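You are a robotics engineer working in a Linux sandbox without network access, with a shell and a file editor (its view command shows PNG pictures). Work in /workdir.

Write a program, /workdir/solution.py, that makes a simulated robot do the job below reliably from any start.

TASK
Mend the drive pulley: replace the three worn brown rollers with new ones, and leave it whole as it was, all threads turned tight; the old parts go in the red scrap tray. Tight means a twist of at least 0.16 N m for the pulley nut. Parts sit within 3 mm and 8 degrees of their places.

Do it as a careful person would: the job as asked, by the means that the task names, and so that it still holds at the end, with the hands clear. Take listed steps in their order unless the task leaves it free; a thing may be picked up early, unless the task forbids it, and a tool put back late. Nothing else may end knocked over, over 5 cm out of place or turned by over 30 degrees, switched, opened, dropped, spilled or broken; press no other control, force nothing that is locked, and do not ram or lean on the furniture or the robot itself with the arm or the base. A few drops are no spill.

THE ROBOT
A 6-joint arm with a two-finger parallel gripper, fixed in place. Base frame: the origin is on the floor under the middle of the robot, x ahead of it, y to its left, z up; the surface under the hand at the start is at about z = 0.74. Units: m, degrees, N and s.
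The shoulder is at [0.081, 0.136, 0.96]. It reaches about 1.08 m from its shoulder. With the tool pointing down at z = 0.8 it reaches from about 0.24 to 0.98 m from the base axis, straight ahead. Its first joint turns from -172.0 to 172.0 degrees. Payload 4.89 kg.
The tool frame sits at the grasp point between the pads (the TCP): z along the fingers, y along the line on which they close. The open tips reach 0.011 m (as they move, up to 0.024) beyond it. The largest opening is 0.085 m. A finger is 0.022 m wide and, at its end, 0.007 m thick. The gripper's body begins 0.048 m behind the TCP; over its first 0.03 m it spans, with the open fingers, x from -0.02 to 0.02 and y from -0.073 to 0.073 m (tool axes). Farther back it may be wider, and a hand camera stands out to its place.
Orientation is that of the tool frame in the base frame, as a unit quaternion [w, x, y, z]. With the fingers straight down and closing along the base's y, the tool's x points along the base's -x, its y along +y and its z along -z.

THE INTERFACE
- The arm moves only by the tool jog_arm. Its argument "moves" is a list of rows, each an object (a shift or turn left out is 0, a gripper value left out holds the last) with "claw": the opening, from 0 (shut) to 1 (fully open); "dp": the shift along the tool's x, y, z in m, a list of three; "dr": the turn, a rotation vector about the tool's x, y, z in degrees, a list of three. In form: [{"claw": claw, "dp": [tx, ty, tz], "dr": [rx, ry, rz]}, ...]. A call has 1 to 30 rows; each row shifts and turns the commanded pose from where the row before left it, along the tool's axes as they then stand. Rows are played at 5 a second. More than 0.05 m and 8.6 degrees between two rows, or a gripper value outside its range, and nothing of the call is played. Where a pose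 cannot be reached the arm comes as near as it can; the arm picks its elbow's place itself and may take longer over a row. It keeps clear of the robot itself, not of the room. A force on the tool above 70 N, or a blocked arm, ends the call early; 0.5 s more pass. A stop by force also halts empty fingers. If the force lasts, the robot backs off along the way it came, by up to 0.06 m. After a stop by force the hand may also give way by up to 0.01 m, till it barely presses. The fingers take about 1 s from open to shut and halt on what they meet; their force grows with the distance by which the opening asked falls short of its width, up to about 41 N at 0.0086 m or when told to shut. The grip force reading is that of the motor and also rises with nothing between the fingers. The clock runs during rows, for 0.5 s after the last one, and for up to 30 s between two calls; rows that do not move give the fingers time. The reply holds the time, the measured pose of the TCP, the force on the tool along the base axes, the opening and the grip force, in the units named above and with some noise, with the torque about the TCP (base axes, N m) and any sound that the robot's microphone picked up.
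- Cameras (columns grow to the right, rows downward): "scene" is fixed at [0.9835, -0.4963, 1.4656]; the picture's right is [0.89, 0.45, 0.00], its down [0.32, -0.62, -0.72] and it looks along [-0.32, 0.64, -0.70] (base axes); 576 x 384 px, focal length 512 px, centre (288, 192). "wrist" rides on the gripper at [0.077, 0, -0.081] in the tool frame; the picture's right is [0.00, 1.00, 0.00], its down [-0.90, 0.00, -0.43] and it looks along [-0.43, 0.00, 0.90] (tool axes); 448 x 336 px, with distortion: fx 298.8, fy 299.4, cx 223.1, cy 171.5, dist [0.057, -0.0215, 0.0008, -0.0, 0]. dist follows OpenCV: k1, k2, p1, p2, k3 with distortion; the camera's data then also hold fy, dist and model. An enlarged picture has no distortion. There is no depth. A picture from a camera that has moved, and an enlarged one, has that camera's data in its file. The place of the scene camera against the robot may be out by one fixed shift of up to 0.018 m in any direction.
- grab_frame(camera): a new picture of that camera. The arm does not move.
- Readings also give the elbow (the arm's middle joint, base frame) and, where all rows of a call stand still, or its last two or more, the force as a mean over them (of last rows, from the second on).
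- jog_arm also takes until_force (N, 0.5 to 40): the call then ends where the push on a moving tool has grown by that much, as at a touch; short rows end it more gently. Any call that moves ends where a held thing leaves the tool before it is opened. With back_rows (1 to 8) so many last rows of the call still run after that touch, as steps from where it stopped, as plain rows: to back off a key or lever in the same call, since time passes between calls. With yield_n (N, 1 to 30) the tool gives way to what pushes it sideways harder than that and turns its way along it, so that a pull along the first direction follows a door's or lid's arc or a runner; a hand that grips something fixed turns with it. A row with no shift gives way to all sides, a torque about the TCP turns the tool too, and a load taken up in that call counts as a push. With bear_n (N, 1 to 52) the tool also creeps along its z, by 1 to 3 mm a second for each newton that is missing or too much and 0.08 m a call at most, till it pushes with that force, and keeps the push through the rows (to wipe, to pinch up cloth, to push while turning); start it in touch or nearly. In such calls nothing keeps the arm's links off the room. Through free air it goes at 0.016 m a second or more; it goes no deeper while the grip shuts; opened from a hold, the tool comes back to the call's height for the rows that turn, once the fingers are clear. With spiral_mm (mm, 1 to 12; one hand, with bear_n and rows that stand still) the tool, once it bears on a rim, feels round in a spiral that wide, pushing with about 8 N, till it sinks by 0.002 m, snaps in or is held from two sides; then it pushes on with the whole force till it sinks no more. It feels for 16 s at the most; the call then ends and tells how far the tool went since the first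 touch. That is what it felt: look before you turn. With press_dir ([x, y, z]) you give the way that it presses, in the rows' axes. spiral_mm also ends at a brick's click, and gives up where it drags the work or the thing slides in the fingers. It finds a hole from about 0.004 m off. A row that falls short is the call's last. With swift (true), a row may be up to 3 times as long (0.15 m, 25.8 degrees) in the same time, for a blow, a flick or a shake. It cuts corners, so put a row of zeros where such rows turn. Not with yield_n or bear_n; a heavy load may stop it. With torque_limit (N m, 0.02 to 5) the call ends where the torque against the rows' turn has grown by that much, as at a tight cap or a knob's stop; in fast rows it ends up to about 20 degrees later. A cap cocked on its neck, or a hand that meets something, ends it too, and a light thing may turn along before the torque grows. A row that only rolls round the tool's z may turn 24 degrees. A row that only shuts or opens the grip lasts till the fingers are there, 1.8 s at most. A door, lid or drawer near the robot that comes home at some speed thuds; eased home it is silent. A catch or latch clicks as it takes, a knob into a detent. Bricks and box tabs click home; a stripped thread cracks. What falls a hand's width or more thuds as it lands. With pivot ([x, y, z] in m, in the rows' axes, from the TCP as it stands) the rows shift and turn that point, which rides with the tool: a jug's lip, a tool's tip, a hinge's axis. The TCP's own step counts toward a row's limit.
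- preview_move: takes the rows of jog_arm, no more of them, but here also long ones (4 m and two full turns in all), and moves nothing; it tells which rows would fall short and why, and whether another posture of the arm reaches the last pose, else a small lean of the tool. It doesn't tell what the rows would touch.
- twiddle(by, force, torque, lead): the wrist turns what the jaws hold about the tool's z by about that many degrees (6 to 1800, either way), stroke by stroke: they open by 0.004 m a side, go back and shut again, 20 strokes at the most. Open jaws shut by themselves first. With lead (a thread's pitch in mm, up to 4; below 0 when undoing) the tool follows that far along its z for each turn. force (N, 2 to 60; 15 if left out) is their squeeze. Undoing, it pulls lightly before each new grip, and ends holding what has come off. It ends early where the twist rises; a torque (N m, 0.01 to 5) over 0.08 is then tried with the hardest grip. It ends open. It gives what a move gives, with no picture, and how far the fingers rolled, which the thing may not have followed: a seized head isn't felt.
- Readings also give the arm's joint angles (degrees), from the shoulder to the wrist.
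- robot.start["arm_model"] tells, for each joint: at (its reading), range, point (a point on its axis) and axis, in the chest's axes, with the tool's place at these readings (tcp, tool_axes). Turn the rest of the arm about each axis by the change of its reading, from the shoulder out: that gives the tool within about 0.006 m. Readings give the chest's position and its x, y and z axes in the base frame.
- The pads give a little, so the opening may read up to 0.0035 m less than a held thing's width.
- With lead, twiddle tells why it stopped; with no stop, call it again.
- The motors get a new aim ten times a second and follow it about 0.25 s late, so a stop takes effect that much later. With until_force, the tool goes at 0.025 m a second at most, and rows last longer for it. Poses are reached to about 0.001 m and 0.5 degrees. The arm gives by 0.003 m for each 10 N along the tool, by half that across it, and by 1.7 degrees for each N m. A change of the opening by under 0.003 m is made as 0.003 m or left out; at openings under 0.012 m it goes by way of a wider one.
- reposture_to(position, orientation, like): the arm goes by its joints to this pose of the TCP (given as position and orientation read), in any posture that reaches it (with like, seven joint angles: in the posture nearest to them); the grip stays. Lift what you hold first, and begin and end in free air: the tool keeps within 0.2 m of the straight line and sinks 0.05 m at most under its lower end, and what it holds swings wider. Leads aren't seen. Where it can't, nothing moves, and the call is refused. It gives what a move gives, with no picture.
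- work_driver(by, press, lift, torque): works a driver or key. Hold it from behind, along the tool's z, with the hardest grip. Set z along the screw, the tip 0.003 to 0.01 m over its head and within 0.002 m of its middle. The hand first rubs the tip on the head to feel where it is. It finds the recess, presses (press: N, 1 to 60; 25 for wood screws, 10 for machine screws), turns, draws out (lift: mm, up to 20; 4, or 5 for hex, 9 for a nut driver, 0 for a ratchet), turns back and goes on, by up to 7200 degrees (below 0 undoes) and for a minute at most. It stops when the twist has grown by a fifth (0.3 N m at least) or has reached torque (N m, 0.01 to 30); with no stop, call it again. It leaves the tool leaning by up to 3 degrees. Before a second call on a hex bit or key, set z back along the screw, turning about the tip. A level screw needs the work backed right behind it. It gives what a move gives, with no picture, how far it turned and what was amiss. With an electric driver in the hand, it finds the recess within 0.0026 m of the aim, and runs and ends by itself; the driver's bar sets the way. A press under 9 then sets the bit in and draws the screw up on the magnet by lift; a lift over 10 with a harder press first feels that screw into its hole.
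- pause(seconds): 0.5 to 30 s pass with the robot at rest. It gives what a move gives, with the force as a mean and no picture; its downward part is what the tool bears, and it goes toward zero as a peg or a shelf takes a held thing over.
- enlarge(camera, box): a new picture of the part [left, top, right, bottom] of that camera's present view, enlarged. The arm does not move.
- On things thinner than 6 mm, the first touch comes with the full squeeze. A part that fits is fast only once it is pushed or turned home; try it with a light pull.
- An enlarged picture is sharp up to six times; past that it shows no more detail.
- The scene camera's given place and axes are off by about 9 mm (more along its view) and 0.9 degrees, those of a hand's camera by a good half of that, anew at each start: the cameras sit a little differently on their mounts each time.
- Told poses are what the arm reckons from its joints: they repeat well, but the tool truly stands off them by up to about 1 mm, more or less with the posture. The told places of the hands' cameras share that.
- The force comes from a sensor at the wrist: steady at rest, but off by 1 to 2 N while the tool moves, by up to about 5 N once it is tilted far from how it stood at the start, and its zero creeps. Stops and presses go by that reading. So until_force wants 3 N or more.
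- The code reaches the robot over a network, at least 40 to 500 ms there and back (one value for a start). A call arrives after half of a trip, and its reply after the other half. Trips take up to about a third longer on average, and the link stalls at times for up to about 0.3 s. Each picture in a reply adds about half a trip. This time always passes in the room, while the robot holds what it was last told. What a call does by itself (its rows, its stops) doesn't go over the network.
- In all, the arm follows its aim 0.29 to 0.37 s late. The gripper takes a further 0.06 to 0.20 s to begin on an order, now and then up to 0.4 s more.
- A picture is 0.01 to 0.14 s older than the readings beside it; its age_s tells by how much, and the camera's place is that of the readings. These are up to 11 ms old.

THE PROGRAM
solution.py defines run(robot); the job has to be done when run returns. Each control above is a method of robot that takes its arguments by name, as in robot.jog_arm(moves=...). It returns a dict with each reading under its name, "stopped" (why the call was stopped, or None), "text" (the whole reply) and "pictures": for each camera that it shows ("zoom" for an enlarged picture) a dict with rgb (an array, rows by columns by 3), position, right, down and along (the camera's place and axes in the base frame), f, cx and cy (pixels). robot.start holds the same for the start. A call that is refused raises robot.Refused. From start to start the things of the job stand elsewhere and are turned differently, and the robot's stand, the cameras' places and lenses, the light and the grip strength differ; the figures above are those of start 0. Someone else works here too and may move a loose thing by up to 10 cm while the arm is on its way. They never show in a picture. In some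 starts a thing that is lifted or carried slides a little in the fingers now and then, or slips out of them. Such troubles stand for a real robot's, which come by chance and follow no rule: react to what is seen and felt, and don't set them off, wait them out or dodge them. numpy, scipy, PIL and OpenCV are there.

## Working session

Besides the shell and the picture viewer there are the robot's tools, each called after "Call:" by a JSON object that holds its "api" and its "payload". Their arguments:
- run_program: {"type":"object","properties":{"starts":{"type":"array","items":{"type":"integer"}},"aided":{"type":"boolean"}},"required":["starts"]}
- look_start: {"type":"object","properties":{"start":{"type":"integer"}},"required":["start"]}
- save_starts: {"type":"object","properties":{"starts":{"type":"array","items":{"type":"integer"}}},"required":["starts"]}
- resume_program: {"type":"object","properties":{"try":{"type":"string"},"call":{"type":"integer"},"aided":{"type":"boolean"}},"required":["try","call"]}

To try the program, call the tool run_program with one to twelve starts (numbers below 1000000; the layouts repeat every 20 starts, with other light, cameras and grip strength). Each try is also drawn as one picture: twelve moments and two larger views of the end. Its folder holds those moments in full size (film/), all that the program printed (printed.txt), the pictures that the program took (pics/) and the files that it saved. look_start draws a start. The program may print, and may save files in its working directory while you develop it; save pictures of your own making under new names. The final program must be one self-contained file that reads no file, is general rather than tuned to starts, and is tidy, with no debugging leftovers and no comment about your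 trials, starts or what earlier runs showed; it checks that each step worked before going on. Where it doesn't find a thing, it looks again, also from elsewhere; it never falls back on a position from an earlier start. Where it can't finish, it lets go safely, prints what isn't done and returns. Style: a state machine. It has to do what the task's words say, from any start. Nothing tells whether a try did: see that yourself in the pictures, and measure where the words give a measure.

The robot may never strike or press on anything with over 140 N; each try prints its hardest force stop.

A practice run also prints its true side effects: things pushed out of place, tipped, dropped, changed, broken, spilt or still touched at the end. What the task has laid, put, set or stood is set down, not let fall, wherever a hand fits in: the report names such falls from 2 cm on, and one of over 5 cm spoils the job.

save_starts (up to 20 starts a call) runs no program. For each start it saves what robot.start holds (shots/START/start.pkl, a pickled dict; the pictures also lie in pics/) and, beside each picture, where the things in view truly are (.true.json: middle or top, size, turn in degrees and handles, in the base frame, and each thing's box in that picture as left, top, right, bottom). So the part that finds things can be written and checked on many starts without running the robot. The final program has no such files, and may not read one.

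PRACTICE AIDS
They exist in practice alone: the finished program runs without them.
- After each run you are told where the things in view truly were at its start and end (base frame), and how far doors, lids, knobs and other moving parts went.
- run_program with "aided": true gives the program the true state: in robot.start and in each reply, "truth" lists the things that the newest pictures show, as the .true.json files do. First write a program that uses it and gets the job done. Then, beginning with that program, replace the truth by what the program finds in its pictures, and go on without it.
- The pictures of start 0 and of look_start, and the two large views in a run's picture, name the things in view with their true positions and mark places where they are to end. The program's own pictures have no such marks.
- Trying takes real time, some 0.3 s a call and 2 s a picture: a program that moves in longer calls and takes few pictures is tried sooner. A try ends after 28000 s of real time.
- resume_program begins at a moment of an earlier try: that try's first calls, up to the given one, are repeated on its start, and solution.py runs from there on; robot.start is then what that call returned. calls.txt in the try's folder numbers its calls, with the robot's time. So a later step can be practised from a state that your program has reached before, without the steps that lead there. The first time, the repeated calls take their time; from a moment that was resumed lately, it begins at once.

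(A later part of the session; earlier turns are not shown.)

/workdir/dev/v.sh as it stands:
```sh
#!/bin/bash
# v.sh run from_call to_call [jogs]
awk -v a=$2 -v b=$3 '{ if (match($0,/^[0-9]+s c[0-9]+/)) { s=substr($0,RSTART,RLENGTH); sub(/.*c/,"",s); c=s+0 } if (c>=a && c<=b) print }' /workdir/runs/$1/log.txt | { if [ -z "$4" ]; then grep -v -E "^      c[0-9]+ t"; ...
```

```bash
cd /workdir; cat src/d_robot.py; cat dev/wrap.py
```

```text
# --------------------------------------------------------------------------------------------------------- the robot

FULL_OPENING = 85.0
ROLL_LIMIT, SWING_LIMIT = 166.0, 110.0     # of the last joint and of the first
SHOULDER = np.array([60.0, 0.0, 960.0])
ARM_OFFSET, ARM_LENGTH, WRIST_LINK, HAND_LENGTH = 134.0, 817.0, 100.0, 242.0


class Slipped(Exception):
    """The held part has left the fingers."""


class Bumped(Exception):
    """A move through free air met something or fell short."""


class Stuck(Exception):
    """The job cannot go on."""


def tip_reach(width):
    """How far the fingertips stand out beyond the TCP at that opening."""
    return math.sqrt(57.15 ** 2 - (width / 2 - 5.5) ** 2) - 32.9


def finger_blocks(width):
    tip, inner = tip_reach(width), width / 2
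    return [((-11, 11), (inner, inner + 7.5), (tip - 6, tip)),
            ((-11, 11), (inner, inner + 14), (tip - 42, tip - 6)),
            ((-19, 19), (inner, inner + 28), (tip - 60, tip - 42)),
            ((-20, 20), (0, 73), (tip - 110, tip - 60))]


def hand_shape(width):
    """The fingers, a little oversize, as things that hide edges."""
    return join(block(*(np.add(side, (-0.7, 0.7)) for side in sides)) for sides in finger_blocks(width)).around(2)


def hand_points(width):
    """Points on the fingers, the gripper's body and its camera, for judging how much room they have."""
    blocks = finger_blocks(width) + [((-65, 100), (0, 45), (-130, -72)), ((-45, 45), (0, 45), (-220, -130))]
    points = np.vstack([np.stack(np.meshgrid(*(np.linspace(*side, count) for side, count in zip(sides, (7, 4, 5)))), -1)
                        .reshape(-1, 3) for sides in blocks])
    return np.vstack([points, points * (1, -1, 1)])


def wrist_link(p, z):
    """Direction of the wrist's last link but one, from which the roll counts, and the way from shoulder to wrist."""
    wrist = p - HAND_LENGTH * z - SHOULDER
    radius = max(length(level(wrist)), ARM_OFFSET)
    side = bearing(math.degrees(math.atan2(wrist[1], wrist[0]) - math.asin(ARM_OFFSET / radius)) + 90)
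    link = unit(np.cross(side, z))
    return link, wrist + WRIST_LINK * link - ARM_OFFSET * side


def roll_of(pose):
    link = wrist_link(pose.p, pose.z)[0]
    return math.degrees(math.atan2(np.cross(link, pose.x) @ pose.z, link @ pose.x))


def tool_pose(p, roll, z=-Z):
    return Pose.from_axes(p, np.cross(z, turn(z * roll) @ wrist_link(p, z)[0]), z)


def within_reach(pose):
    """Whether the arm gets there, neither stretched out nor folded up, clear of the bench and of the robot's body."""
    way = wrist_link(pose.p, pose.z)[1]
    clear = SHOULDER[2] + way[2] > BENCH + 165 and angle_between(level(way), X) < SWING_LIMIT
    return clear and 0.25 < length(way) / ARM_LENGTH < 0.985


def drawn_in(pose):
    """The tool's pose, moved towards the robot by as little as brings it within reach."""
    poses = [pose.moved(unit(level(SHOULDER - pose.p)) * shift) for shift in range(0, 600, 10)]
    return next(filter(within_reach, poses), pose)


def rows_through(poses):
    steps = [a.inverse() * b for a, b in zip(poses, poses[1:])]
    return [{'dp': (step.p / 1000).tolist(), 'dr': turn_vector(step.R).tolist()} for step in steps]


def screw_rows(angle, step, axis):
    """Rows that turn the tool about that axis of its frame along the thread; above zero it is screwed in."""
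    count = max(1, math.ceil(abs(angle) / step))
    share = axis * angle / count
    return [{'dp': (share * PITCH / 360e3).tolist(), 'dr': share.tolist()} for _ in range(count)]


def still(count):
    return [{'dp': [0.0, 0.0, 0.0]} for _ in range(count)]


class Arm:
    """Moves the tool, keeps its latest readings, and notices when a held part is lost."""

    def __init__(self, robot):
        self.robot = robot
        self.grip = None
        self.read(robot.start)

    def read(self, reply):
        w, x, y, z = reply['orientation']
        self.pose = Pose(1000 * np.array(reply['position']), Rotation.from_quat([x, y, z, w]).as_matrix())
        self.width = 1000 * reply['gripper_width']
        self.push, self.twist = reply['force'][2], reply['torque'][2]
        self.joints = reply['joint angles']

    def play(self, rows, **options):
        """Play the rows, and tell whether they ran to their end."""
        for first in range(0, len(rows), 30):
            reply = self.robot.jog_arm(moves=rows[first:first + 30], **options)
            self.read(reply)
            if self.grip and reply['stopped'] and 'until_force' not in options:
                self.read(self.robot.jog_arm(moves=still(1)))
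            if self.grip and self.width < self.grip / 2:
                self.grip = None
                raise Slipped
            if reply['stopped']:
                return False
        return True

    def between(self, start, goal, step, step_turn):
        """Poses on the straight way from start to goal, with the roll going round the way that the wrist can."""
        rolls = roll_of(start), roll_of(goal)
        angle = abs(rolls[1] - rolls[0]) + angle_between(start.z, goal.z)
        angle += angle_between(level(start.p - SHOULDER), level(goal.p - SHOULDER))
        count = max(1, math.ceil(length(goal.p - start.p) / step), math.ceil(angle / step_turn))
        return [tool_pose(start.p + share * (goal.p - start.p), rolls[0] + share * (rolls[1] - rolls[0]),
                          unit(start.z + share * (goal.z - start.z))) for share in np.arange(1, count + 1) / count]

    def move(self, *goals, opening=None, settle=False):
        """Go through the goals in free air."""
        poses = [self.pose]
        for goal in goals:
            poses += self.between(poses[-1], goal, 24 if self.grip else 45, 15 if self.grip else 22)
            poses.append(poses[-1])
        rows = rows_through(poses if settle else poses[:-1]) + still(settle)
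        if opening is not None and not self.grip:
            rows[0]['claw'] = opening / FULL_OPENING
        whole = self.play(rows, swift=any(length(row.get('dr', 0)) > 8.5 for row in rows))
        if whole and length(self.pose.p - goals[-1].p) > 10 and min(self.pose.p[2], goals[-1].p[2]) > BENCH + 280:
            self.swing_to(goals[-1])
        if not whole or length(self.pose.p - goals[-1].p) > 10:
            raise Bumped

    def swing_to(self, goal):
        """Go there by the joints, for where the robot's own body bars the straight way."""
        x, y, z, w = Rotation.from_matrix(goal.R).as_quat()
        with suppress(self.robot.Refused):
            self.read(self.robot.reposture_to(position=(goal.p / 1000).tolist(), orientation=[w, x, y, z],
                                              like=[*self.joints[:6], roll_of(goal)]))

    def travel(self, goal, height, opening=None, settle=False):
        """Rise to that height at least, cross over, and come down on the goal."""
        turning = abs(roll_of(goal) - roll_of(self.pose)) + angle_between(goal.z, self.pose.z)
        if length(np.cross(goal.p - self.pose.p, goal.z)) < 12 and turning < 12:
            return self.move(goal, opening=opening, settle=settle)
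        heights = sorted({height, max(height, self.pose.p[2] - 30, goal.p[2] - 30)})
        up, down = ([drawn_in(pose.raised_to(z)) for z in heights if pose.p[2] < z - 2] for pose in (self.pose, goal))
        if self.pose.p[2] < height - 20 and opening is not None and not self.grip:
            self.move(up.pop(0))
        return self.move(*up, *down[::-1], goal, opening=opening, settle=settle)

    def feel(self, goal, beyond, force=4.0, along=None):
        """Line up and go to the goal and beyond, by default along the tool, till a touch; return the way left to go."""
        along = goal.z if along is None else along
        for end in 16.0, -beyond:     # the halt on the way takes the backlash out of the last stretch
            way = (goal.p - self.pose.p) @ along
            if end > 0 and way < end + 8:
                continue
            marks = [*np.arange(way, 6, -5.0), *np.arange(min(way, 6), end, -1.5)]
            marks = [mark for mark in marks if end < mark < way] + [end]
            poses = self.between(self.pose, goal.moved(-along * way), 5, 5)
            poses += [goal.moved(-along * mark) for mark in marks]
            if not self.play(rows_through([self.pose] + poses), until_force=force):
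                return (goal.p - self.pose.p) @ along
        return None

    def shut(self):
        self.play([{'claw': 0.0}])

    def open(self, opening):
        self.grip = None
        self.play([{'claw': opening / FULL_OPENING}])


class Eyes:
    """Takes enlarged pictures, and knows where the wrist camera sits on the hand."""

    def __init__(self, robot, arm):
        self.robot, self.arm = robot, arm
        self.lens = robot.start['pictures']['wrist']
        told = self.told(self.lens)
        self.mount = arm.pose.inverse() * told
        self.offset = (told.p - arm.pose.p) @ told.R
        self.fix = Pose()

    @staticmethod
    def told(picture):
        axes = np.column_stack([picture[name] for name in ('right', 'down', 'along')])
        return Pose(1000 * np.array(picture['position']), Rotation.from_matrix(axes).as_matrix())

    def scene(self):
        picture = self.robot.grab_frame(camera='scene')['pictures']['scene']
        return Shot(picture, self.told(picture), Shape())

    def wrist(self, target, half):
        """A shot that shows at least half that far to each side of the target, as far as the camera's view goes."""
        local = (self.arm.pose * self.mount * self.fix).inverse().apply(target)
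        size = np.array(self.lens['rgb'].shape[1::-1])
        box = size * np.clip(2 * half * self.lens['f'] / local[2] / size[1], 1 / 6, 1)
        middle = np.array([self.lens['cx'], self.lens['cy']]) + self.lens['f'] * local[:2] / local[2]
        corner = np.clip(middle - box / 2, 0, size - box)
        reply = self.robot.enlarge(camera='wrist', box=[int(value) for value in (*corner, *(corner + box))])
        picture = reply['pictures']['zoom']
        axes = self.told(picture).R
        camera = Pose(self.arm.pose.p + axes @ self.offset, axes) * self.fix
        return Shot(picture, camera, hand_shape(self.arm.width).at(self.arm.pose))

    def viewpoint(self, target, height, roll, slant):
        """The tool's pose, at that height and roll, from which the target shows that far from straight below."""
        pose = tool_pose(np.append(target[:2], height), roll)
        camera = (pose * self.mount).p
        shift = pose.x * ((camera[2] - target[2]) * math.tan(math.radians(slant)) - self.mount.p[0])
        return drawn_in(tool_pose(pose.p + shift, roll))



# ===== development wrapper =====
import pickle as _pickle, time as _time, traceback as _tb
_G = dict(t=0.0, truth=[], n=0, shots=[], calls=0)
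_print = print; _log = []
def print(*a, **k):
    line = ' '.join(map(str, a))
    with open('log.txt', 'a') as f: f.write(line + '\n')
    if any(w in line for w in ('AFTER_BUMP', 'Not finished', 'Done', 'END', 'Traceback', 'NUDGE') + (('AFTER_SLIP', 'SET_ASIDE') if DROPS < 1 else ())): _print(line[:1600])
_NAMES = {'worn roller': 'worn brown roller', 'new roller': 'new blue roller', 'scrap tray': 'red scrap tray', 'drive pulley': 'ramp plate'}
def _f(v, d=1): return '[' + ' '.join(f'{x:.{d}f}' for x in v) + ']'
class _Robot:
    def __init__(s, robot):
        s._r = robot; s.Refused = robot.Refused; s.start = robot.start
    def __getattr__(s, name):
        def call(**kw):
            job = _G['job']
            if 0 < DROPS < 1 and name == 'jog_arm' and _G.get('state') == 'carry' and job.arm.grip and len(kw['moves']) > 3 and not getattr(job.step, 'dropped', 0) and _G['rng'].random() < DROPS:
                job.step.dropped = 1; k = int(_G['rng'].integers(1, len(kw['moves']) - 1)); rows = [dict(m) for m in kw['moves'][:k + 1]]
                rows[k]['claw'] = (job.arm.width + 4) / 85
                r = s._r.jog_arm(**dict(kw, moves=rows)); r = s._r.jog_arm(moves=[{'claw': 0.0}]); r['stopped'] = f'SIMULATED drop at row {k} of {len(kw["moves"])}'; _G['calls'] += 1
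            else: r = getattr(s._r, name)(**kw)
            _G['calls'] += 1
            if 'time' in r: _G['t'] = r['time']
            if r.get('pictures'): _G['truth'] = r.get('truth') or []
            if name == 'jog_arm' and (VERBOSE or r['stopped'] and 'as much as was asked' not in r['stopped']):
                print(f"      c{_G['calls']} t{r['time']} jog{len(kw['moves'])} p{_f(np.array(r['position'])*1e3)} j7 {r['joint angles'][6]} F{_f(r['force'])} Tz {r['torque'][2]} w {r['gripper_width']*1e3:.1f} {(r['stopped'] or '')[:110]}")
            if name == 'jog_arm':
                for l in r['text'].split('\n'):
                    if 'sound' in l.lower() or 'microphone' in l.lower() or 'hear' in l.lower(): print('      SOUND', _G['t'], l[:150])
            return r
        return call
def _true(kind, p):
    T = [t for t in _G['truth'] if t['name'] == _NAMES.get(kind.name, kind.name) and 'centre' in t]
    if not T: return 'no truth'
    t = min(T, key=lambda t: length(np.array(t['centre']) * 1e3 - p))
    return f"err{_f(p - np.array(t['centre']) * 1e3)} yaw {t['yaw']:.0f} tilt {t['tilt']}"
_shot_init = Shot.__init__
def _init(s, picture, camera, hand):
    _shot_init(s, picture, camera, hand); s.n = _G['calls']
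    _pickle.dump(dict(png=cv2.imencode('.png', picture['rgb'])[1], f=picture['f'], cx=picture['cx'], cy=picture['cy'], p=camera.p, R=camera.R, hand=hand.solids, truth=_G['truth'],
                      tool=(_G['job'].arm.pose.p, _G['job'].arm.pose.R), width=_G['job'].arm.width, state=_G.get('state'), step=str(_G['job'].steps[0]) if _G['job'].steps else '',
                      parts=[(q.kind.name, q.pose and (q.pose.p, q.pose.R)) for q in _G['job'].parts], pulley=_G['job'].pulley and (_G['job'].pulley.p, _G['job'].pulley.R),
                      held=_G['job'].held and (_G['job'].held.p, _G['job'].held.R)), open(f'shot{s.n:03d}.pkl', 'wb'))
Shot.__init__ = _init
_match = match
def match(shot, shape, poses, *a, **k):
    c, pose = _match(shot, shape, poses, *a, **k)
    kinds = [q for q in (NUT, SPACER, PLATE, WORN, NEW, SOUND, TRAY, PULLEY) if q.shape is shape]
    if kinds: print(f"    s{shot.n} {kinds[0].name} cov {c:.2f} at{_f(pose.p)} d{_f(pose.p - poses[0].p)} yaw {pose.yaw:.1f} axis{_f(pose.z, 2)} {_true(kinds[0], pose.p) if shot.n == _G['calls'] else ''}")
    return c, pose
_fit = fit
def fit(shots, shape, pose, spread, hiders=Shape(), *a, **k):
    r = _fit(shots, shape, pose, spread, hiders, *a, **k)
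    if len(shots) > 1:
        kind = [q for q in (NUT, SPACER, PLATE, WORN, NEW, SOUND, TRAY, PULLEY) if q.shape is shape]
        print(f"    joint at{_f(r[0].p)} yaw {r[0].yaw:.1f} axis{_f(r[0].z, 2)}", _true(kind[0], r[0].p) if kind else '', f"fix{_f(r[1].p, 2)}{_f(turn_vector(r[1].R), 2)}" if len(spread) > 6 else 'cov' + _f([s.coverage(shape, r[0], hiders) for s in shots], 2))
    return r
_both = match_both
def match_both(first, second, kind, pose, hiders):
    global print
    keep = print; print = lambda *a, **k: None
    try: c, r = _both(first, second, kind, pose, hiders)
    finally: print = keep
    print(f"    joint at{_f(r.p)} yaw {r.yaw:.1f} axis{_f(r.z, 2)} {_true(kind, r.p)} cov {c:.2f}\n    s{first.n} first")
    return c, r
_feel = Arm.feel
def _feel2(s, goal, *a, **k):
    left = _feel(s, goal, *a, **k); print(f"    feel left {left if left is None else round(left, 1)} off{_f(s.pose.p - goal.p)} F {s.push}"); return left
Arm.feel = _feel2
def _trace(name):
    old = getattr(Job, name)
    def new(s, *a):
        _G['state'] = name
        print(f"{_G['t']:.0f}s c{_G['calls']} {name.upper()} {s.steps[0] if s.steps else ''} w {s.arm.width:.1f} z {s.arm.pose.p[2]:.1f} roll {roll_of(s.arm.pose):.0f} F {s.arm.push} T {s.arm.twist}")
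        if name == STOP_AT or STOP_AT == 'closing' and len(s.stages) == 1: return None
        if name == 'grasp' and s.hold.cost: print(f"    feel hold cost {s.hold.cost:.0f} room {s.surroundings(s.part).distance(s.hold.tool.apply(hand_points(s.hold.opening))):.1f} w {s.hold.width:.1f} depth {(s.hold.tool.p + s.hold.tool.z * tip_reach(s.hold.width) - s.part.pose.p) @ s.hold.tool.z:.1f}")
        if DROPS >= 1 and name == 'carry' and s.part.kind.rolls and not getattr(s.step, 'dropped', 0) and _G['rng'].random() < DROPS - 1:
            s.step.dropped = 1; rng = _G['rng']; s.part.seated = False
            s.arm.move(s.arm.pose.raised_to(s.bench + TRAVEL))
            place = s.pulley.p + bearing(rng.uniform(0, 360)) * rng.uniform(24, 44) + Z * rng.uniform(95, TRAVEL)
            goal = tool_pose(place, rng.uniform(-90, 90))
            if HOUSING.at(s.pulley).distance(goal.apply(hand_points(20))) < 4: goal = goal.raised_to(s.bench + TRAVEL)
            s.arm.travel(goal, s.bench + TRAVEL, settle=True); s.arm.open(s.arm.width + 4); s.arm.shut()
            print('      SIMULATED drop over the pulley')
            raise Slipped
        return old(s, *a)
    setattr(Job, name, new)
for _n in 'find_pulley survey inspect check_rollers check_all locate approach grasp nudge carry set_aside align fit_in set_down release unscrew start_nut screw_on tighten after_slip after_bump finish give_up'.split():
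    if hasattr(Job, _n): _trace(_n)
def run(robot):
    _G['rng'] = np.random.default_rng(int(robot.start['pictures']['wrist']['rgb'].sum()) + SEED)
    job = Job(_Robot(robot)); _G['job'] = job
    try: job.run()
    except Exception: print(_tb.format_exc()[-1500:] + 'Traceback')
    print('END t', _G['t'], 'bench', round(job.bench, 2), 'calls', _G['calls'])
    if job.mat: cv2.imwrite('bare.png', job.mat.bare.astype(np.uint8) * 255)
```

```bash
cd /workdir; cat src/b_parts.py src/c_vision.py
```

```text
# --------------------------------------------------------------------------------------------------------- the things

BENCH = 740.0           # rough height of the bench; the true one is felt
PITCH = 1.25            # of the pulley nut's right-hand thread
THREAD_LENGTH = 7.6     # from where the nut rests on the thread's end to its seat
TIGHT = 0.16            # N m
TIGHTEN_TO = 0.28       # N m
SHAFT_TOP = 94.2        # this and the following heights count from the bench
RIM_TOP = 50.2
RIM_RADIUS = 54.6
POCKET_RADIUS = 31.0
POCKET_HEIGHT = 46.0
TRAY_FLOOR = 4.0


@dataclass
class Kind:
    """What a sort of part looks like and how it is held.  Its frame has z along its axis and lies in its middle."""
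    name: str
    shape: Shape
    colour: tuple           # ranges of its warmth and greenness
    radius: float
    half: float             # half of its length along the axis
    period: float = 0.0     # turn about the axis after which it looks the same; 0 if it is round
    width: float = 0.0      # between the fingers
    opening: float = 0.0    # of the fingers on their way to it
    depth: float = 0.0      # by which the fingertips reach past its middle
    seat: float = 0.0       # height of its middle on the pulley
    two_way: bool = False   # its two ends are alike
    rolls: bool = False     # it is fitted with its axis level, and held by its ends


def nut_shape():
    corners = polygon(6, 11.0, 30)
    ribs = join(line((*corner, -4.5), (*corner, 6.0)) for corner in corners)
    hexagon = prism(corners, -6.5, 6.5) + path(corners + corners[:1], 6.5) + ribs
    return hexagon + cylinder(12.0, -6.5, -5.0).plain() + ring(11.9, -5.8) + ring(6.27, 6.5) + ring(6.27, -6.5)


def plate_shape():
    fork = [(39.6, -6.2), (52, -6.2), (52, -2.75), (43.2, -2.75), (43.2, 2.75), (52, 2.75), (52, 6.2), (39.6, 6.2)]
    guide = block((39.6, 52), (-6.2, 6.2), (-7.2, -0.4)) + path(fork + fork[:1], -0.4)
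    hub = cylinder(13.6, -4.7, 7.2) + ring(13.6, 7.2) + ring(6.4, 7.2)
    return cylinder(51.6, -7.2, -4.7).plain() + ring(51.6, -4.7) + hub + guide.around(3, 30)


def roller_shape():
    ends = join(ring(9.45, end) + ring(6.8, end) + ring(3.9, end) for end in (-7.4, 7.4))
    return cylinder(10.0, -7.4, 7.4) + ends


def tray_shape():
    half = join(line((-50, y, 13.7), (50, y, 13.7)) for y in (52.5, 55))
    half += join(line((x, -40, 13.7), (x, 40, 13.7)) for x in (62.5, 65))
    half += block((-65, 65), (52.5, 55), (-14, 13.7)) + block((62.5, 65), (-55, 55), (-14, 13.7))
    return half.around(2) + block((-65, 65), (-55, 55), (-14, -10))


def housing_shape():
    """The open pulley, in a frame on the bench whose x axis runs through a pocket."""
    rim = ring(RIM_RADIUS, RIM_TOP) + ring(52.2, RIM_TOP) + block((52, 54.2), (-7.1, 7.1), (0, RIM_TOP)).around(24)
    fin = block((44.6, 54), (-2, 2), (0, 66))
    shaft = cylinder(12.1, 0, 56).plain() + ring(12.1, 56) + cylinder(5, 0, SHAFT_TOP).plain() + ring(5, SHAFT_TOP)
    return cylinder(54, 0, 43).plain() + cylinder(6, 0, 91.5).plain() + rim + fin.around(3, 30) + shaft


GREY = ((-0.05, 0.45), (-0.12, 0.15))
NUT = Kind('pulley nut', nut_shape(), GREY, 12.0, 6.5, period=60, width=18.8, opening=32, depth=2.8, seat=89.5)
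SPACER = Kind('spacer ring', disc(10.9, -6, 6) + ring(6.4, -6) + ring(6.4, 6), GREY, 11.0, 6.0,
              width=21.3, opening=34, depth=3.5, seat=77.0, two_way=True)
PLATE = Kind('ramp plate', plate_shape(), ((0.45, 1.2), (0.36, 0.9)), 52.0, 7.2,
             period=120, width=26.8, opening=37, depth=2.0, seat=63.7)
WORN = Kind('worn roller', roller_shape(), ((0.4, 1.1), (-0.4, -0.07)), 10.0, 7.5,
            width=15.2, opening=18, depth=1.5, two_way=True, rolls=True)
NEW = Kind('new roller', roller_shape(), ((-2.0, -0.5), (-0.35, 0.2)), 10.0, 7.5,
           width=15.2, opening=24, depth=1.5, two_way=True, rolls=True)
SOUND = Kind('white roller', roller_shape(), GREY, 10.0, 7.5,
             width=15.2, opening=18, depth=1.5, two_way=True, rolls=True)
TRAY = Kind('scrap tray', tray_shape(), ((0.6, 2.0), (-2.0, -0.55)), 60.0, 14.0, period=180)
HOUSING = housing_shape()


def whole_pulley():
    """The closed pulley, in the ramp plate's frame, with those edges of the nut that do not depend on its turn."""
    stack = SPACER.shape.at(Pose(Z * SPACER.seat)) + (disc(12, -6.5, -5).plain() + ring(11.9, -5.8) + ring(6.27, 6.5)
                                                     + cylinder(10.2, -6.5, 6.5).plain()).at(Pose(Z * NUT.seat))
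    rim = ring(RIM_RADIUS, RIM_TOP) + ring(52.2, RIM_TOP) + cylinder(RIM_RADIUS, 0, RIM_TOP).plain()
    return PLATE.shape + (stack + rim).at(Pose(-Z * PLATE.seat))


PULLEY = Kind('drive pulley', whole_pulley(), PLATE.colour, PLATE.radius, PLATE.half, period=120)


def spins(kind):
    """Turns about its own axis, finely enough spaced for a fit to begin from."""
    step = 15 if kind.radius < 20 else 2.5
    return [turn(Z * spin) for spin in np.arange(-kind.period / 2, kind.period / 2 + 1, step)]


def tilted(tilts, step, limit=360):
    return [turn(Z * yaw) @ turn(Y * tilt) for tilt in tilts for yaw in range(0, limit, step)]


def resting_turns(kind):
    """The orientations in which a thing of that kind may lie on a level surface."""
    if kind.radius > 20:
        return spins(kind)
    if kind.two_way:
        return spins(kind) + tilted([90], 15, 180)
    return spins(kind) + [turn(X * 180) @ R for R in spins(kind)] + tilted([100], 15)


def leaning_turns(kind):
    """The orientations in which it may lean against something."""
    return spins(kind) + tilted([15, 30, 45, 60] if kind.radius > 20 else [25, 50, 70], 30)


def all_turns(kind):
    """Orientations whose axes are spread evenly over all directions that can be told apart."""
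    tilts = range(0, 91 if kind.two_way else 181, 15)
    return [R for tilt in tilts for R in tilted([tilt], 360 // max(1, round(24 * math.sin(math.radians(tilt)))))]


def misfit(kind, axis):
    """The angle by which a part with its axis in that direction is off the way it is fitted."""
    angle = angle_between(axis, Z)
    return abs(angle - 90) if kind.rolls else min(angle, 180 - angle) if kind.two_way else angle


def topple_angle(kind):
    """The misfit up to which a part that is let go falls back to the way it is fitted."""
    angle = math.degrees(math.atan2(kind.radius, kind.half))
    return 90 - angle if kind.rolls else angle


def rest_height(kind, R):
    """How far the middle of a thing so turned lies above its lowest point."""
    upright = abs(R[2, 2])
    return kind.half * upright + kind.radius * math.sqrt(max(0.0, 1 - upright ** 2))


# ------------------------------------------------------------------------------------------------------------ vision

ON_A_LEVEL = (6, 6, 0, 0, 0, 10)            # how far a pose may be off: shifts and turns along x, y and z
LYING = (6, 6, 3, 3, 3, 10)
ANYWHERE = (6, 6, 15, 12, 12, 12)
FAINT, SEEN, SURE = 0.4, 0.65, 0.8          # coverage needed of a thing where it is expected, elsewhere, beyond doubt
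TINGE = 0.15                                # the least share of a thing's place in a picture that shows its colour


def tones(rgb):
    """Warmth and greenness, which do not depend on the brightness."""
    return np.log(np.maximum(rgb, 0) + 4.0) @ np.array([[1.0, -1.0], [0.0, 2.0], [-1.0, -1.0]])


def likeness(rgb, colour):
    """1 where the colour is within the given ranges, falling to 0 outside them."""
    low, high = np.transpose(colour)
    tone = tones(rgb)
    return np.exp(-(np.maximum(np.maximum(low - tone, tone - high), 0) ** 2).sum(-1) / 0.12 ** 2)


def gradients(rgb, blur):
    image = cv2.GaussianBlur(np.sqrt(np.maximum(rgb, 0)), (0, 0), blur)
    return [cv2.Sobel(image, cv2.CV_32F, dx, 1 - dx, scale=1 / 8) for dx in (1, 0)]


def grain(gx, gy):
    """The size of gradient that the camera's noise explains."""
    return max(0.04, 2.5 * float(np.percentile(np.sqrt((gx ** 2 + gy ** 2).sum(-1)), 30)))


def direction_field(rgb, blur):
    """Per pixel a complex number: twice the angle of the edge's normal, with a size near 1 where the edge is clear."""
    gx, gy = gradients(rgb, blur)
    return ((gx + 1j * gy) ** 2).sum(-1) / ((gx ** 2 + gy ** 2).sum(-1) + (1.5 * grain(gx, gy)) ** 2)


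def sample(image, pixels, how=cv2.INTER_LINEAR):
    return cv2.remap(image, pixels[..., 0].astype(np.float32), pixels[..., 1].astype(np.float32), how,
                     borderMode=cv2.BORDER_REPLICATE)


class Shot:
    """A picture without distortion, the pose of its camera, and the fingers that were in front of it."""

    def __init__(self, picture, camera, hand):
        self.rgb = picture['rgb'].astype(np.float32)
        self.f, self.centre = picture['f'], np.array([picture['cx'], picture['cy']]) - 0.5
        self.size = np.array(self.rgb.shape[1::-1])
        self.camera, self.hand = camera, hand
        self.gx, self.gy = gradients(self.rgb, 0.8)
        self.grain = grain(self.gx, self.gy)

    def project(self, points, fix=Pose()):
        local = (self.camera * fix).inverse().apply(points)
        return self.centre + self.f * local[..., :2] / np.maximum(local[..., 2:], 1.0)

    def scale(self, point):
        """Pixels for each mm at that point."""
        return self.f / length(point - self.camera.p)

    def on_level(self, pixel, height):
        ray = self.camera.R @ np.append((pixel - self.centre) / self.f, 1.0)
        return self.camera.p + ray * (height - self.camera.p[2]) / ray[2]

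    def shows(self, points, hiders=Shape(), fix=Pose()):
        pixels = self.project(points, fix)
        inside = np.all((pixels > 2) & (pixels < self.size - 3), -1)
        return inside & ~(self.hand + hiders).hides(points, (self.camera * fix).p)

    def outline(self, shape, pose, hiders, fix=Pose()):
        """The shape's visible edge points, with their pixels and their normals in the picture; crowds are thinned."""
        points, tangents = shape.outline(pose.inverse().apply((self.camera * fix).p))
        pixels = self.project(pose.apply(points), fix)
        run = self.project(pose.apply(points + 0.1 * tangents), fix) - pixels
        size = np.linalg.norm(run, axis=1)
        keep = self.shows(pose.apply(points), hiders, fix) & (size > 0.04 * self.scale(pose.p))
        keep[keep] = ~np.triu(cdist(pixels[keep], pixels[keep]) < self.scale(pose.p), 1).any(0)
        return points[keep], pixels[keep], run[keep, ::-1] * (1, -1) / size[keep, None]

    def edges(self, pixels, normals, reach):
        """For each pixel, how far along its normal the likeliest edge lies; nan where there is none."""
        if not len(pixels):
            return np.zeros(0)
        steps = np.arange(-reach - 0.25, reach + 0.3, 0.25)
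        tangents = normals[:, ::-1] * (1, -1)
        lanes = [(pixels + side * tangents)[:, None] + steps[:, None] * normals[:, None] for side in (-1.5, 0, 1.5)]
        gx, gy = (sum(sample(image, lane, cv2.INTER_CUBIC) for lane in lanes) / 3 for image in (self.gx, self.gy))
        nx, ny = normals.T[:, :, None, None]
        strength = np.sqrt(np.maximum(((gx * nx + gy * ny) ** 2 - 2 * (gx * ny - gy * nx) ** 2).sum(-1), 0))
        middle = strength[:, 1:-1]
        peaks = (middle > strength[:, :-2]) & (middle >= strength[:, 2:]) & (middle > self.grain)
        merit = peaks * np.sqrt(middle) * np.exp(-(steps[1:-1] / reach) ** 2)
        return np.where(peaks.any(1), steps[1:-1][merit.argmax(1)], np.nan)

    def coverage(self, shape, pose, hiders=Shape()):
        """The share of the shape's visible edges that the picture bears out."""
        _, pixels, normals = self.outline(shape, pose, hiders)
        offsets = self.edges(pixels, normals, max(1.25, 0.35 * self.scale(pose.p)))
        return np.isfinite(offsets).sum() / max(len(offsets), 24)

    def colour_share(self, kind, pose, hiders=Shape()):
        """How much of the thing's place in the picture has the kind's colour."""
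        steps = np.linspace(-0.7, 0.7, 9) * kind.radius
        points = pose.p + np.array([a * self.camera.x + b * self.camera.y for a in steps for b in steps])
        points += np.outer(np.ones(len(points)), unit(self.camera.p - pose.p) * kind.half)
        points = points[self.shows(points, hiders)]
        if not len(points):
            return 0.0
        return float(likeness(sample(self.rgb, self.project(points)[None]), kind.colour).mean())

    def flatten(self, centre, half, cell):
        """The picture laid on the level plane through centre: colours, places, and which of them are seen."""
        steps = np.arange(-half, half + cell / 2, cell)
        places = centre + np.stack([*np.meshgrid(steps, steps), np.zeros((len(steps),) * 2)], -1)
        image = cv2.GaussianBlur(self.rgb, (0, 0), max(0.5, 0.4 * cell * self.scale(centre)))
        seen = self.shows(places.reshape(-1, 3)).reshape(places.shape[:2])
        return sample(image, self.project(places)), places, seen


def spots(shot, kind, centre, half, count):
    """Scores and places of the roundish patches of the kind's size and colour on the level plane through centre."""
    image, places, seen = shot.flatten(centre, half, kind.radius / 6)
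    offsets = np.arange(-12, 13) / 6
    offsets = offsets + 1j * offsets[:, None]
    radii = np.abs(offsets)

    def mean(values, mask, weights=1.0):
        return cv2.filter2D(values.astype(np.float32), -1, mask * weights / mask.sum(), borderType=cv2.BORDER_CONSTANT)

    like, field = likeness(image, kind.colour) * seen, direction_field(image, 0.8) * seen
    patch = mean(like, radii < 0.8) - 0.5 * mean(like, (radii > 1.5) & (radii < 2))
    rim, doubled = (radii > 0.6) & (radii < 1.35), np.exp(2j * np.angle(offsets))
    roundness = mean(field.real, rim, doubled.real) + mean(field.imag, rim, doubled.imag)
    score = np.maximum(patch, 0) * np.maximum(roundness, 0)
    peaks = (score == cv2.dilate(score, np.ones((9, 9), np.uint8))) & (score > 0.01)
    return sorted(zip(score[peaks], places[peaks]), key=lambda spot: -spot[0])[:count]


def slide(shot, shape, poses, span, hiders):
    """Slide each pose on its level by up to span to where it suits the picture; yield how well, and the new pose."""
    reach = span * shot.scale(poses[0].p)
    step = max(1.0, reach / 12)
    field = direction_field(shot.rgb, max(1.0, 0.6 * step))
    field = np.dstack([field.real, field.imag])
    steps = np.arange(-reach, reach + step / 2, step)
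    shifts = np.stack(np.meshgrid(steps, steps), -1).reshape(-1, 2)
    for pose in poses:
        _, pixels, normals = shot.outline(shape, pose, hiders)
        if not len(pixels):
            yield 0.0, pose
            continue
        doubled = (normals[:, 0] + 1j * normals[:, 1]) ** 2
        values = sample(field, pixels + shifts[:, None])
        scores = (values[..., 0] @ doubled.real + values[..., 1] @ doubled.imag) / (len(pixels) + 20)
        yield scores.max(), Pose(shot.on_level(shot.project(pose.p) + shifts[scores.argmax()], pose.p[2]), pose.R)


def sweep(shot, shape, poses, span, hiders=Shape()):
    """The poses so slid, the best suited first."""
    return [pose for _, pose in sorted(slide(shot, shape, poses, span, hiders), key=lambda result: -result[0])]


def fit(shots, shape, pose, spread, hiders=Shape(), axes=np.eye(3), starts=None):
    """Fit the shape's edges to the shots and return its pose and a correction of the camera's pose.

    spread tells how far the pose may be off: three shifts and three turns along the given axes, and six more for the
    camera if that is to be corrected too.  starts gives, for each shot, the pose at which to look for edges first.
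    """
    prior = np.maximum(spread, 1e-3) ** -2.0
    change = np.zeros(len(spread))

    def model(values):
        fix = Pose(values[6:9], turn(values[9:])) if len(values) > 6 else Pose()
        return pose.moved(axes @ values[:3]).turned(axes @ values[3:6]), fix

    def residuals(values):
        part, fix = model(values)
        return np.concatenate([((shot.project(part.apply(points), fix) - targets) * normals).sum(1)
                               for shot, points, targets, normals in matches])

    for reach in (2, 3, 2.5, 2, 1.5) if starts else (5, 4, 3, 2, 1.5):
        part, fix = model(change)
        matches = []
        for shot, start in zip(shots, starts or [part] * len(shots)):
            points, pixels, normals = shot.outline(shape, start, hiders, fix)
            offsets = shot.edges(pixels, normals, reach)
            found = np.isfinite(offsets)
            matches.append((shot, points[found], (pixels + offsets[:, None] * normals)[found], normals[found]))
        starts = None
        errors = residuals(change)
        slopes = np.column_stack([residuals(change + 0.01 * e) - errors for e in np.eye(len(change))]) / 0.01
        weights = np.ones(len(errors))
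        for _ in range(5):
            weighted = slopes.T * weights / 2.0 ** 2
            step = -np.linalg.solve(weighted @ slopes + np.diag(prior), weighted @ errors + prior * change)
            weights = 1 / (1 + ((errors + slopes @ step) / (0.35 * reach)) ** 2)
        change += step
    return model(change)


def match(shot, shape, poses, span, spread, hiders=Shape(), axes=np.eye(3)):
    """The coverage and the pose of the best fit that begins near one of the poses."""
    fits = [fit([shot], shape, pose, spread, hiders, axes)[0] for pose in sweep(shot, shape, poses, span, hiders)[:3]]
    return max(((shot.coverage(shape, pose, hiders), pose) for pose in fits), key=lambda result: result[0])


def match_turned(shot, kind, pose, span, spread, hiders=Shape(), axes=np.eye(3)):
    """The same for a thing near that pose, however it is turned about its own axis."""
    rough = sweep(shot, kind.shape, [pose], span, hiders)[0]
    poses = [Pose(rough.p, rough.R @ R) for R in spins(kind)]
    return match(shot, kind.shape, poses, min(span, 4), spread, hiders, axes)


def match_afar(shot, kind, pose, span, spread):
    """The same for a thing whose distance from the camera is not known well."""
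    pose = match_turned(shot, kind, pose, span, spread)[1]
    sight = unit(pose.p - shot.camera.p)
    fits = [match(shot, kind.shape, [pose.moved(sight * farther)], 3, spread) for farther in range(-28, 29, 4)]
    return match_turned(shot, kind, max(fits, key=lambda result: result[0])[1], 3, spread)


def match_both(first, second, kind, pose, hiders):
    """The lesser coverage and the pose of a thing found in the first shot; in doubt, all its turns are tried."""
    shots, shape = (first, second), kind.shape

    def joint(starts):
        both = fit(shots, shape, starts[0], ANYWHERE, hiders, starts=starts)[0]
        return [match(shot, shape, [both], 1, (1, 1, 0, 0, 0, 0), hiders)[0] for shot in shots], both

    fits = [joint([pose, match(second, shape, [pose], 10, LYING, hiders)[1]])]
    if min(fits[0][0]) < SURE and kind.radius < 20:
        poses = [Pose(pose.p, R) for R in all_turns(kind)]
        pairs = zip(slide(first, shape, poses, 6, hiders), slide(second, shape, poses, 10, hiders))
        pairs = sorted(pairs, key=lambda pair: -pair[0][0] - pair[1][0])
        fits += [joint([one, other]) for (_, one), (_, other) in pairs[:4]]
        fits = [joint([sweep(shot, shape, [rough], 2, hiders)[0] for shot in shots]) for _, rough in fits]
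    coverages, pose = max(fits, key=lambda result: sum(result[0]))
    return min(coverages), pose


def match_known(shot, kind, pose, span, spread, hiders):
    """The same for a part that is expected at that pose; the coverage is 0 if what lies there has another colour."""
    coverage, pose = match(shot, kind.shape, [pose], span, spread, hiders)
    return coverage * (shot.colour_share(kind, pose) > TINGE), pose


class Mat:
    """A map of where the work mat round the pulley is bare, known by its prevailing, cool colour."""
    CELL = 3.0

    def __init__(self, shots, centre):
        flats = [shot.flatten(centre, 390, self.CELL) for shot in shots]
        self.places = flats[0][1]
        self.radii = self.distances(centre)
        near = np.vstack([tones(image)[seen & (self.radii > 90) & (self.radii < 200)] for image, _, seen in flats])
        counts, *bins = np.histogram2d(*near.T, 50, [(-0.7, 0.2), (-0.35, 0.55)])
        peak = np.unravel_index(cv2.GaussianBlur(counts, (0, 0), 2).argmax(), counts.shape)
        tone = np.array([edges[i] + 0.009 for edges, i in zip(bins, peak)])
        bare = np.any([seen & (np.linalg.norm(tones(image) - tone, axis=-1) < 0.12) for image, _, seen in flats], 0)
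        bare = (cv2.medianBlur(bare.astype(np.uint8), 5) > 0) & (self.radii > 90)
        patches = cv2.connectedComponents(bare.astype(np.uint8))[1]
        self.bare = bare & np.isin(patches, patches[bare & (self.radii < 130)])
        hull = cv2.convexHull(cv2.findNonZero((self.bare | (self.radii < 90)).astype(np.uint8)))
        self.outside = self.depth(cv2.fillConvexPoly(np.ones(bare.shape, np.uint8), hull, 0))
        self.border = (self.outside > 0) & (self.depth(~self.bare) < 30)

    def depth(self, mask):
        """For each place, how far it lies inside the mask."""
        return self.CELL * cv2.distanceTransform(mask.astype(np.uint8), cv2.DIST_L2, 5)

    def distances(self, place):
        return np.linalg.norm(level(self.places - place), axis=-1)

    def near(self, place):
        distances = self.distances(place)
        return self.outside.flat[distances.argmin()] + distances.min() < 75

    def block(self, place, radius):
        self.bare &= self.distances(place) > radius

    def free_places(self, need, filled):
        """Places with that much room beside the filled circles: first those near the pulley, the robot, and no edge."""
        free = self.radii < 385
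        for place, radius in filled:
            free &= self.distances(place) > radius
        cost = self.radii + 4 * np.maximum(max(need, 40) + 15 - self.depth(free & self.bare), 0)
        cost += np.maximum(self.distances(np.zeros(3)) - 820, 0)
        fits = self.depth(free & (self.bare | self.border)) > need
        return self.places[fits][np.argsort(cost[fits])]
```

```bash
cd /workdir; cat dev/g.sh; dev/g.sh 032_start125 0 9999 | cut -c1-170 | head -120
```

```text
#!/bin/bash
# g.sh run from to : grasp-level summary
/workdir/dev/v.sh $1 $2 $3 jogs | grep -E "joint|GRASP|NUDGE|feel|AFTER|SET_|CARRY|GIVE|RELEASE|ALIGN|FIT_IN|jog1 |SOUND" | sed -E 's/ (worn|new) roller to the (tray|pulley)//; s/ yaw [-0-9.]+ axis/ ax/; s/^ +c[0-9]+ t[0-9.]+ jog1 p.* w ([0-9.]+).*/      w \1/; s/ off\[.*//; s/SOUND.*/SOUND/' | awk '/^      w|feel|SOUND/{printf " |%s",$0; next}{printf "\n%s",$0}' | sed -E 's/ +/ /g'; echo

 joint at[545.1 -370.0 803.7] ax[-0.00 0.00 1.00] err[0.1 0.0 -0.3] yaw -90 tilt 0 fix[-6.79 -3.65 -3.63][0.45 -0.14 0.28] | w 0.0 | feel left -0.2 | w 0.0
 joint at[545.1 -369.9 803.5] ax[-0.00 0.00 1.00] err[0.1 0.1 -0.5] yaw -90 tilt 0 fix[0.08 -0.09 0.16][-0.00 -0.03 0.08]
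82s c22 GRASP pulley nut to the mat w 32.0 z 880.3 roll 130 | feel left None | w 18.7 | w 18.7 | w 32.0 | w 18.7 | w 18.7 | w 32.0 | w 18.7 | w 18.7 | w 32.0 | w 18.7 | w
191s c70 CARRY pulley nut to the mat w 18.7 z 862.7 roll -166 | w 18.7
197s c72 SET_DOWN pulley nut to the mat w 18.7 z 794.2 roll 5 | feel left 0.0
202s c74 RELEASE pulley nut to the mat w 18.7 z 766.9 roll 4 | w 28.1
209s c80 GRASP spacer ring to the mat w 34.1 z 866.7 roll 10 | feel left None | w 22.1
216s c83 CARRY spacer ring to the mat w 22.1 z 837.2 roll 10
221s c85 SET_DOWN spacer ring to the mat w 22.1 z 793.4 roll 7 | feel left -0.2
226s c87 RELEASE spacer ring to the mat w 22.1 z 766.1 roll 7 | w 30.7
234s c93 GRASP ramp plate to the mat w 36.9 z 860.8 roll 10 | feel left None | w 28.1
241s c96 CARRY ramp plate to the mat w 28.1 z 825.1 roll 10
246s c98 SET_DOWN ramp plate to the mat w 28.1 z 795.8 roll -13 | feel left -0.1
251s c100 RELEASE ramp plate to the mat w 28.1 z 768.6 roll -13 | w 37.2
268s c111 GRASP w 17.7 z 859.7 roll -77 | feel left None | w 14.8
276s c114 CARRY w 14.8 z 808.4 roll -77 | w 18.7 | w 0.0
282s c118 AFTER_SLIP w 0.0 z 868.0 roll -83
 joint at[518.5 -385.7 785.7] ax[-0.50 0.87 -0.00] err[-26.5 15.3 -0.3] yaw -90 tilt 90 cov 0.75
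292s c123 GRASP w 28.9 z 860.1 roll -83 | feel hold cost 1024 room 0.8 w 19.8 depth -3.5 | feel left None | w 17.2
314s c127 CARRY w 17.2 z 813.6 roll -75
324s c131 SET_DOWN w 15.1 z 812.0 roll -5 | feel left -2.1
329s c133 RELEASE w 15.1 z 781.4 roll -4 | w 23.9
337s c139 GRASP w 17.9 z 860.6 roll -21 | feel left None | w 14.8
344s c142 CARRY w 14.8 z 808.4 roll -21 | w 18.7 | w 0.0
351s c146 AFTER_SLIP w 0.0 z 855.2 roll -78 | w 0.0
 joint at[519.9 -385.0 788.3] ax[-0.14 0.81 0.57] err[-0.1 -0.0 0.3] yaw 6 tilt 56 cov 0.67
363s c152 GRASP w 28.9 z 856.1 roll -79 | feel hold cost 1098 room 0.2 w 23.7 depth 1.5 | feel left 21.5 | w 28.9
 joint at[519.8 -385.2 788.9] ax[-0.16 0.84 0.53] err[-0.2 -0.2 0.9] yaw 6 tilt 56 cov 0.92
391s c161 GRASP w 28.9 z 860.0 roll -64 | feel hold cost 1029 room 0.3 w 21.9 depth -1.0 | feel left None | w 16.4
414s c165 CARRY w 16.4 z 813.4 roll -52
432s c173 SET_DOWN w 16.4 z 806.5 roll 59 | feel left 2.0
436s c175 RELEASE w 16.4 z 780.8 roll 58 | w 26.0
444s c181 GRASP w 17.9 z 859.8 roll 39 | feel left None | w 14.8
451s c184 CARRY w 14.8 z 808.4 roll 38 | w 18.7 | w 0.0
459s c188 AFTER_SLIP w 0.0 z 846.9 roll 0 | w 0.0
 joint at[518.5 -354.8 787.6] ax[0.43 0.38 0.82] err[-0.5 0.2 -0.4] yaw 156 tilt 34 cov 0.86
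471s c194 GRASP w 24.7 z 860.9 roll -55 | feel hold cost 753 room 0.1 w 20.0 depth -3.5 | feel left 1.3 | w 19.2
489s c198 CARRY w 19.2 z 816.0 roll -82
501s c204 SET_DOWN w 19.2 z 813.2 roll -4 | feel left -0.1
506s c206 RELEASE w 19.2 z 785.2 roll -4 | w 28.3
 joint at[542.8 -257.7 754.9] ax[0.32 0.95 -0.04] err[0.8 -0.7 -1.1] yaw 163 tilt 90 cov 0.89
524s c217 GRASP w 23.7 z 803.2 roll -25 | feel left None | w 15.1
530s c220 CARRY w 15.1 z 777.0 roll -23 | w 18.7 | w 0.0
537s c224 AFTER_SLIP w 0.0 z 875.6 roll -69
 joint at[555.6 -215.6 755.2] ax[0.30 0.95 -0.02] err[0.6 -0.6 -0.8] yaw 163 tilt 90 cov 0.96
565s c241 GRASP w 23.9 z 803.8 roll -20 | feel left None | w 15.1
572s c244 CARRY w 15.1 z 778.1 roll -20
578s c246 ALIGN w 14.8 z 836.6 roll 103
578s c247 FIT_IN w 14.8 z 836.6 roll 103 | feel left -0.4
583s c249 RELEASE w 14.8 z 808.3 roll 103 | w 18.7
 joint at[568.5 -173.7 755.6] ax[0.30 0.95 -0.04] err[0.5 -0.7 -0.4] yaw 163 tilt 90 cov 1.00
604s c262 GRASP w 23.7 z 806.3 roll -16 | feel left None | w 15.1
611s c265 CARRY w 15.1 z 778.3 roll -14 | w 18.7 | w 0.0
620s c269 AFTER_SLIP w 0.0 z 856.8 roll 19
 joint at[581.4 -480.9 749.5] ax[-0.09 1.00 -0.03] err[0.4 0.1 -0.5] yaw -174 tilt 90 cov 0.89
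638s c280 GRASP w 23.9 z 802.7 roll -60 | feel left None | w 15.1
650s c283 CARRY w 15.1 z 772.3 roll -58
655s c285 ALIGN w 14.8 z 836.4 roll -21
655s c286 FIT_IN w 14.8 z 836.4 roll -21 | feel left 1.0
660s c288 RELEASE w 14.8 z 809.6 roll -21 | w 18.7
730s c333 GIVE_UP w 84.8 z 1059.6 roll -100 | w 84.8
```

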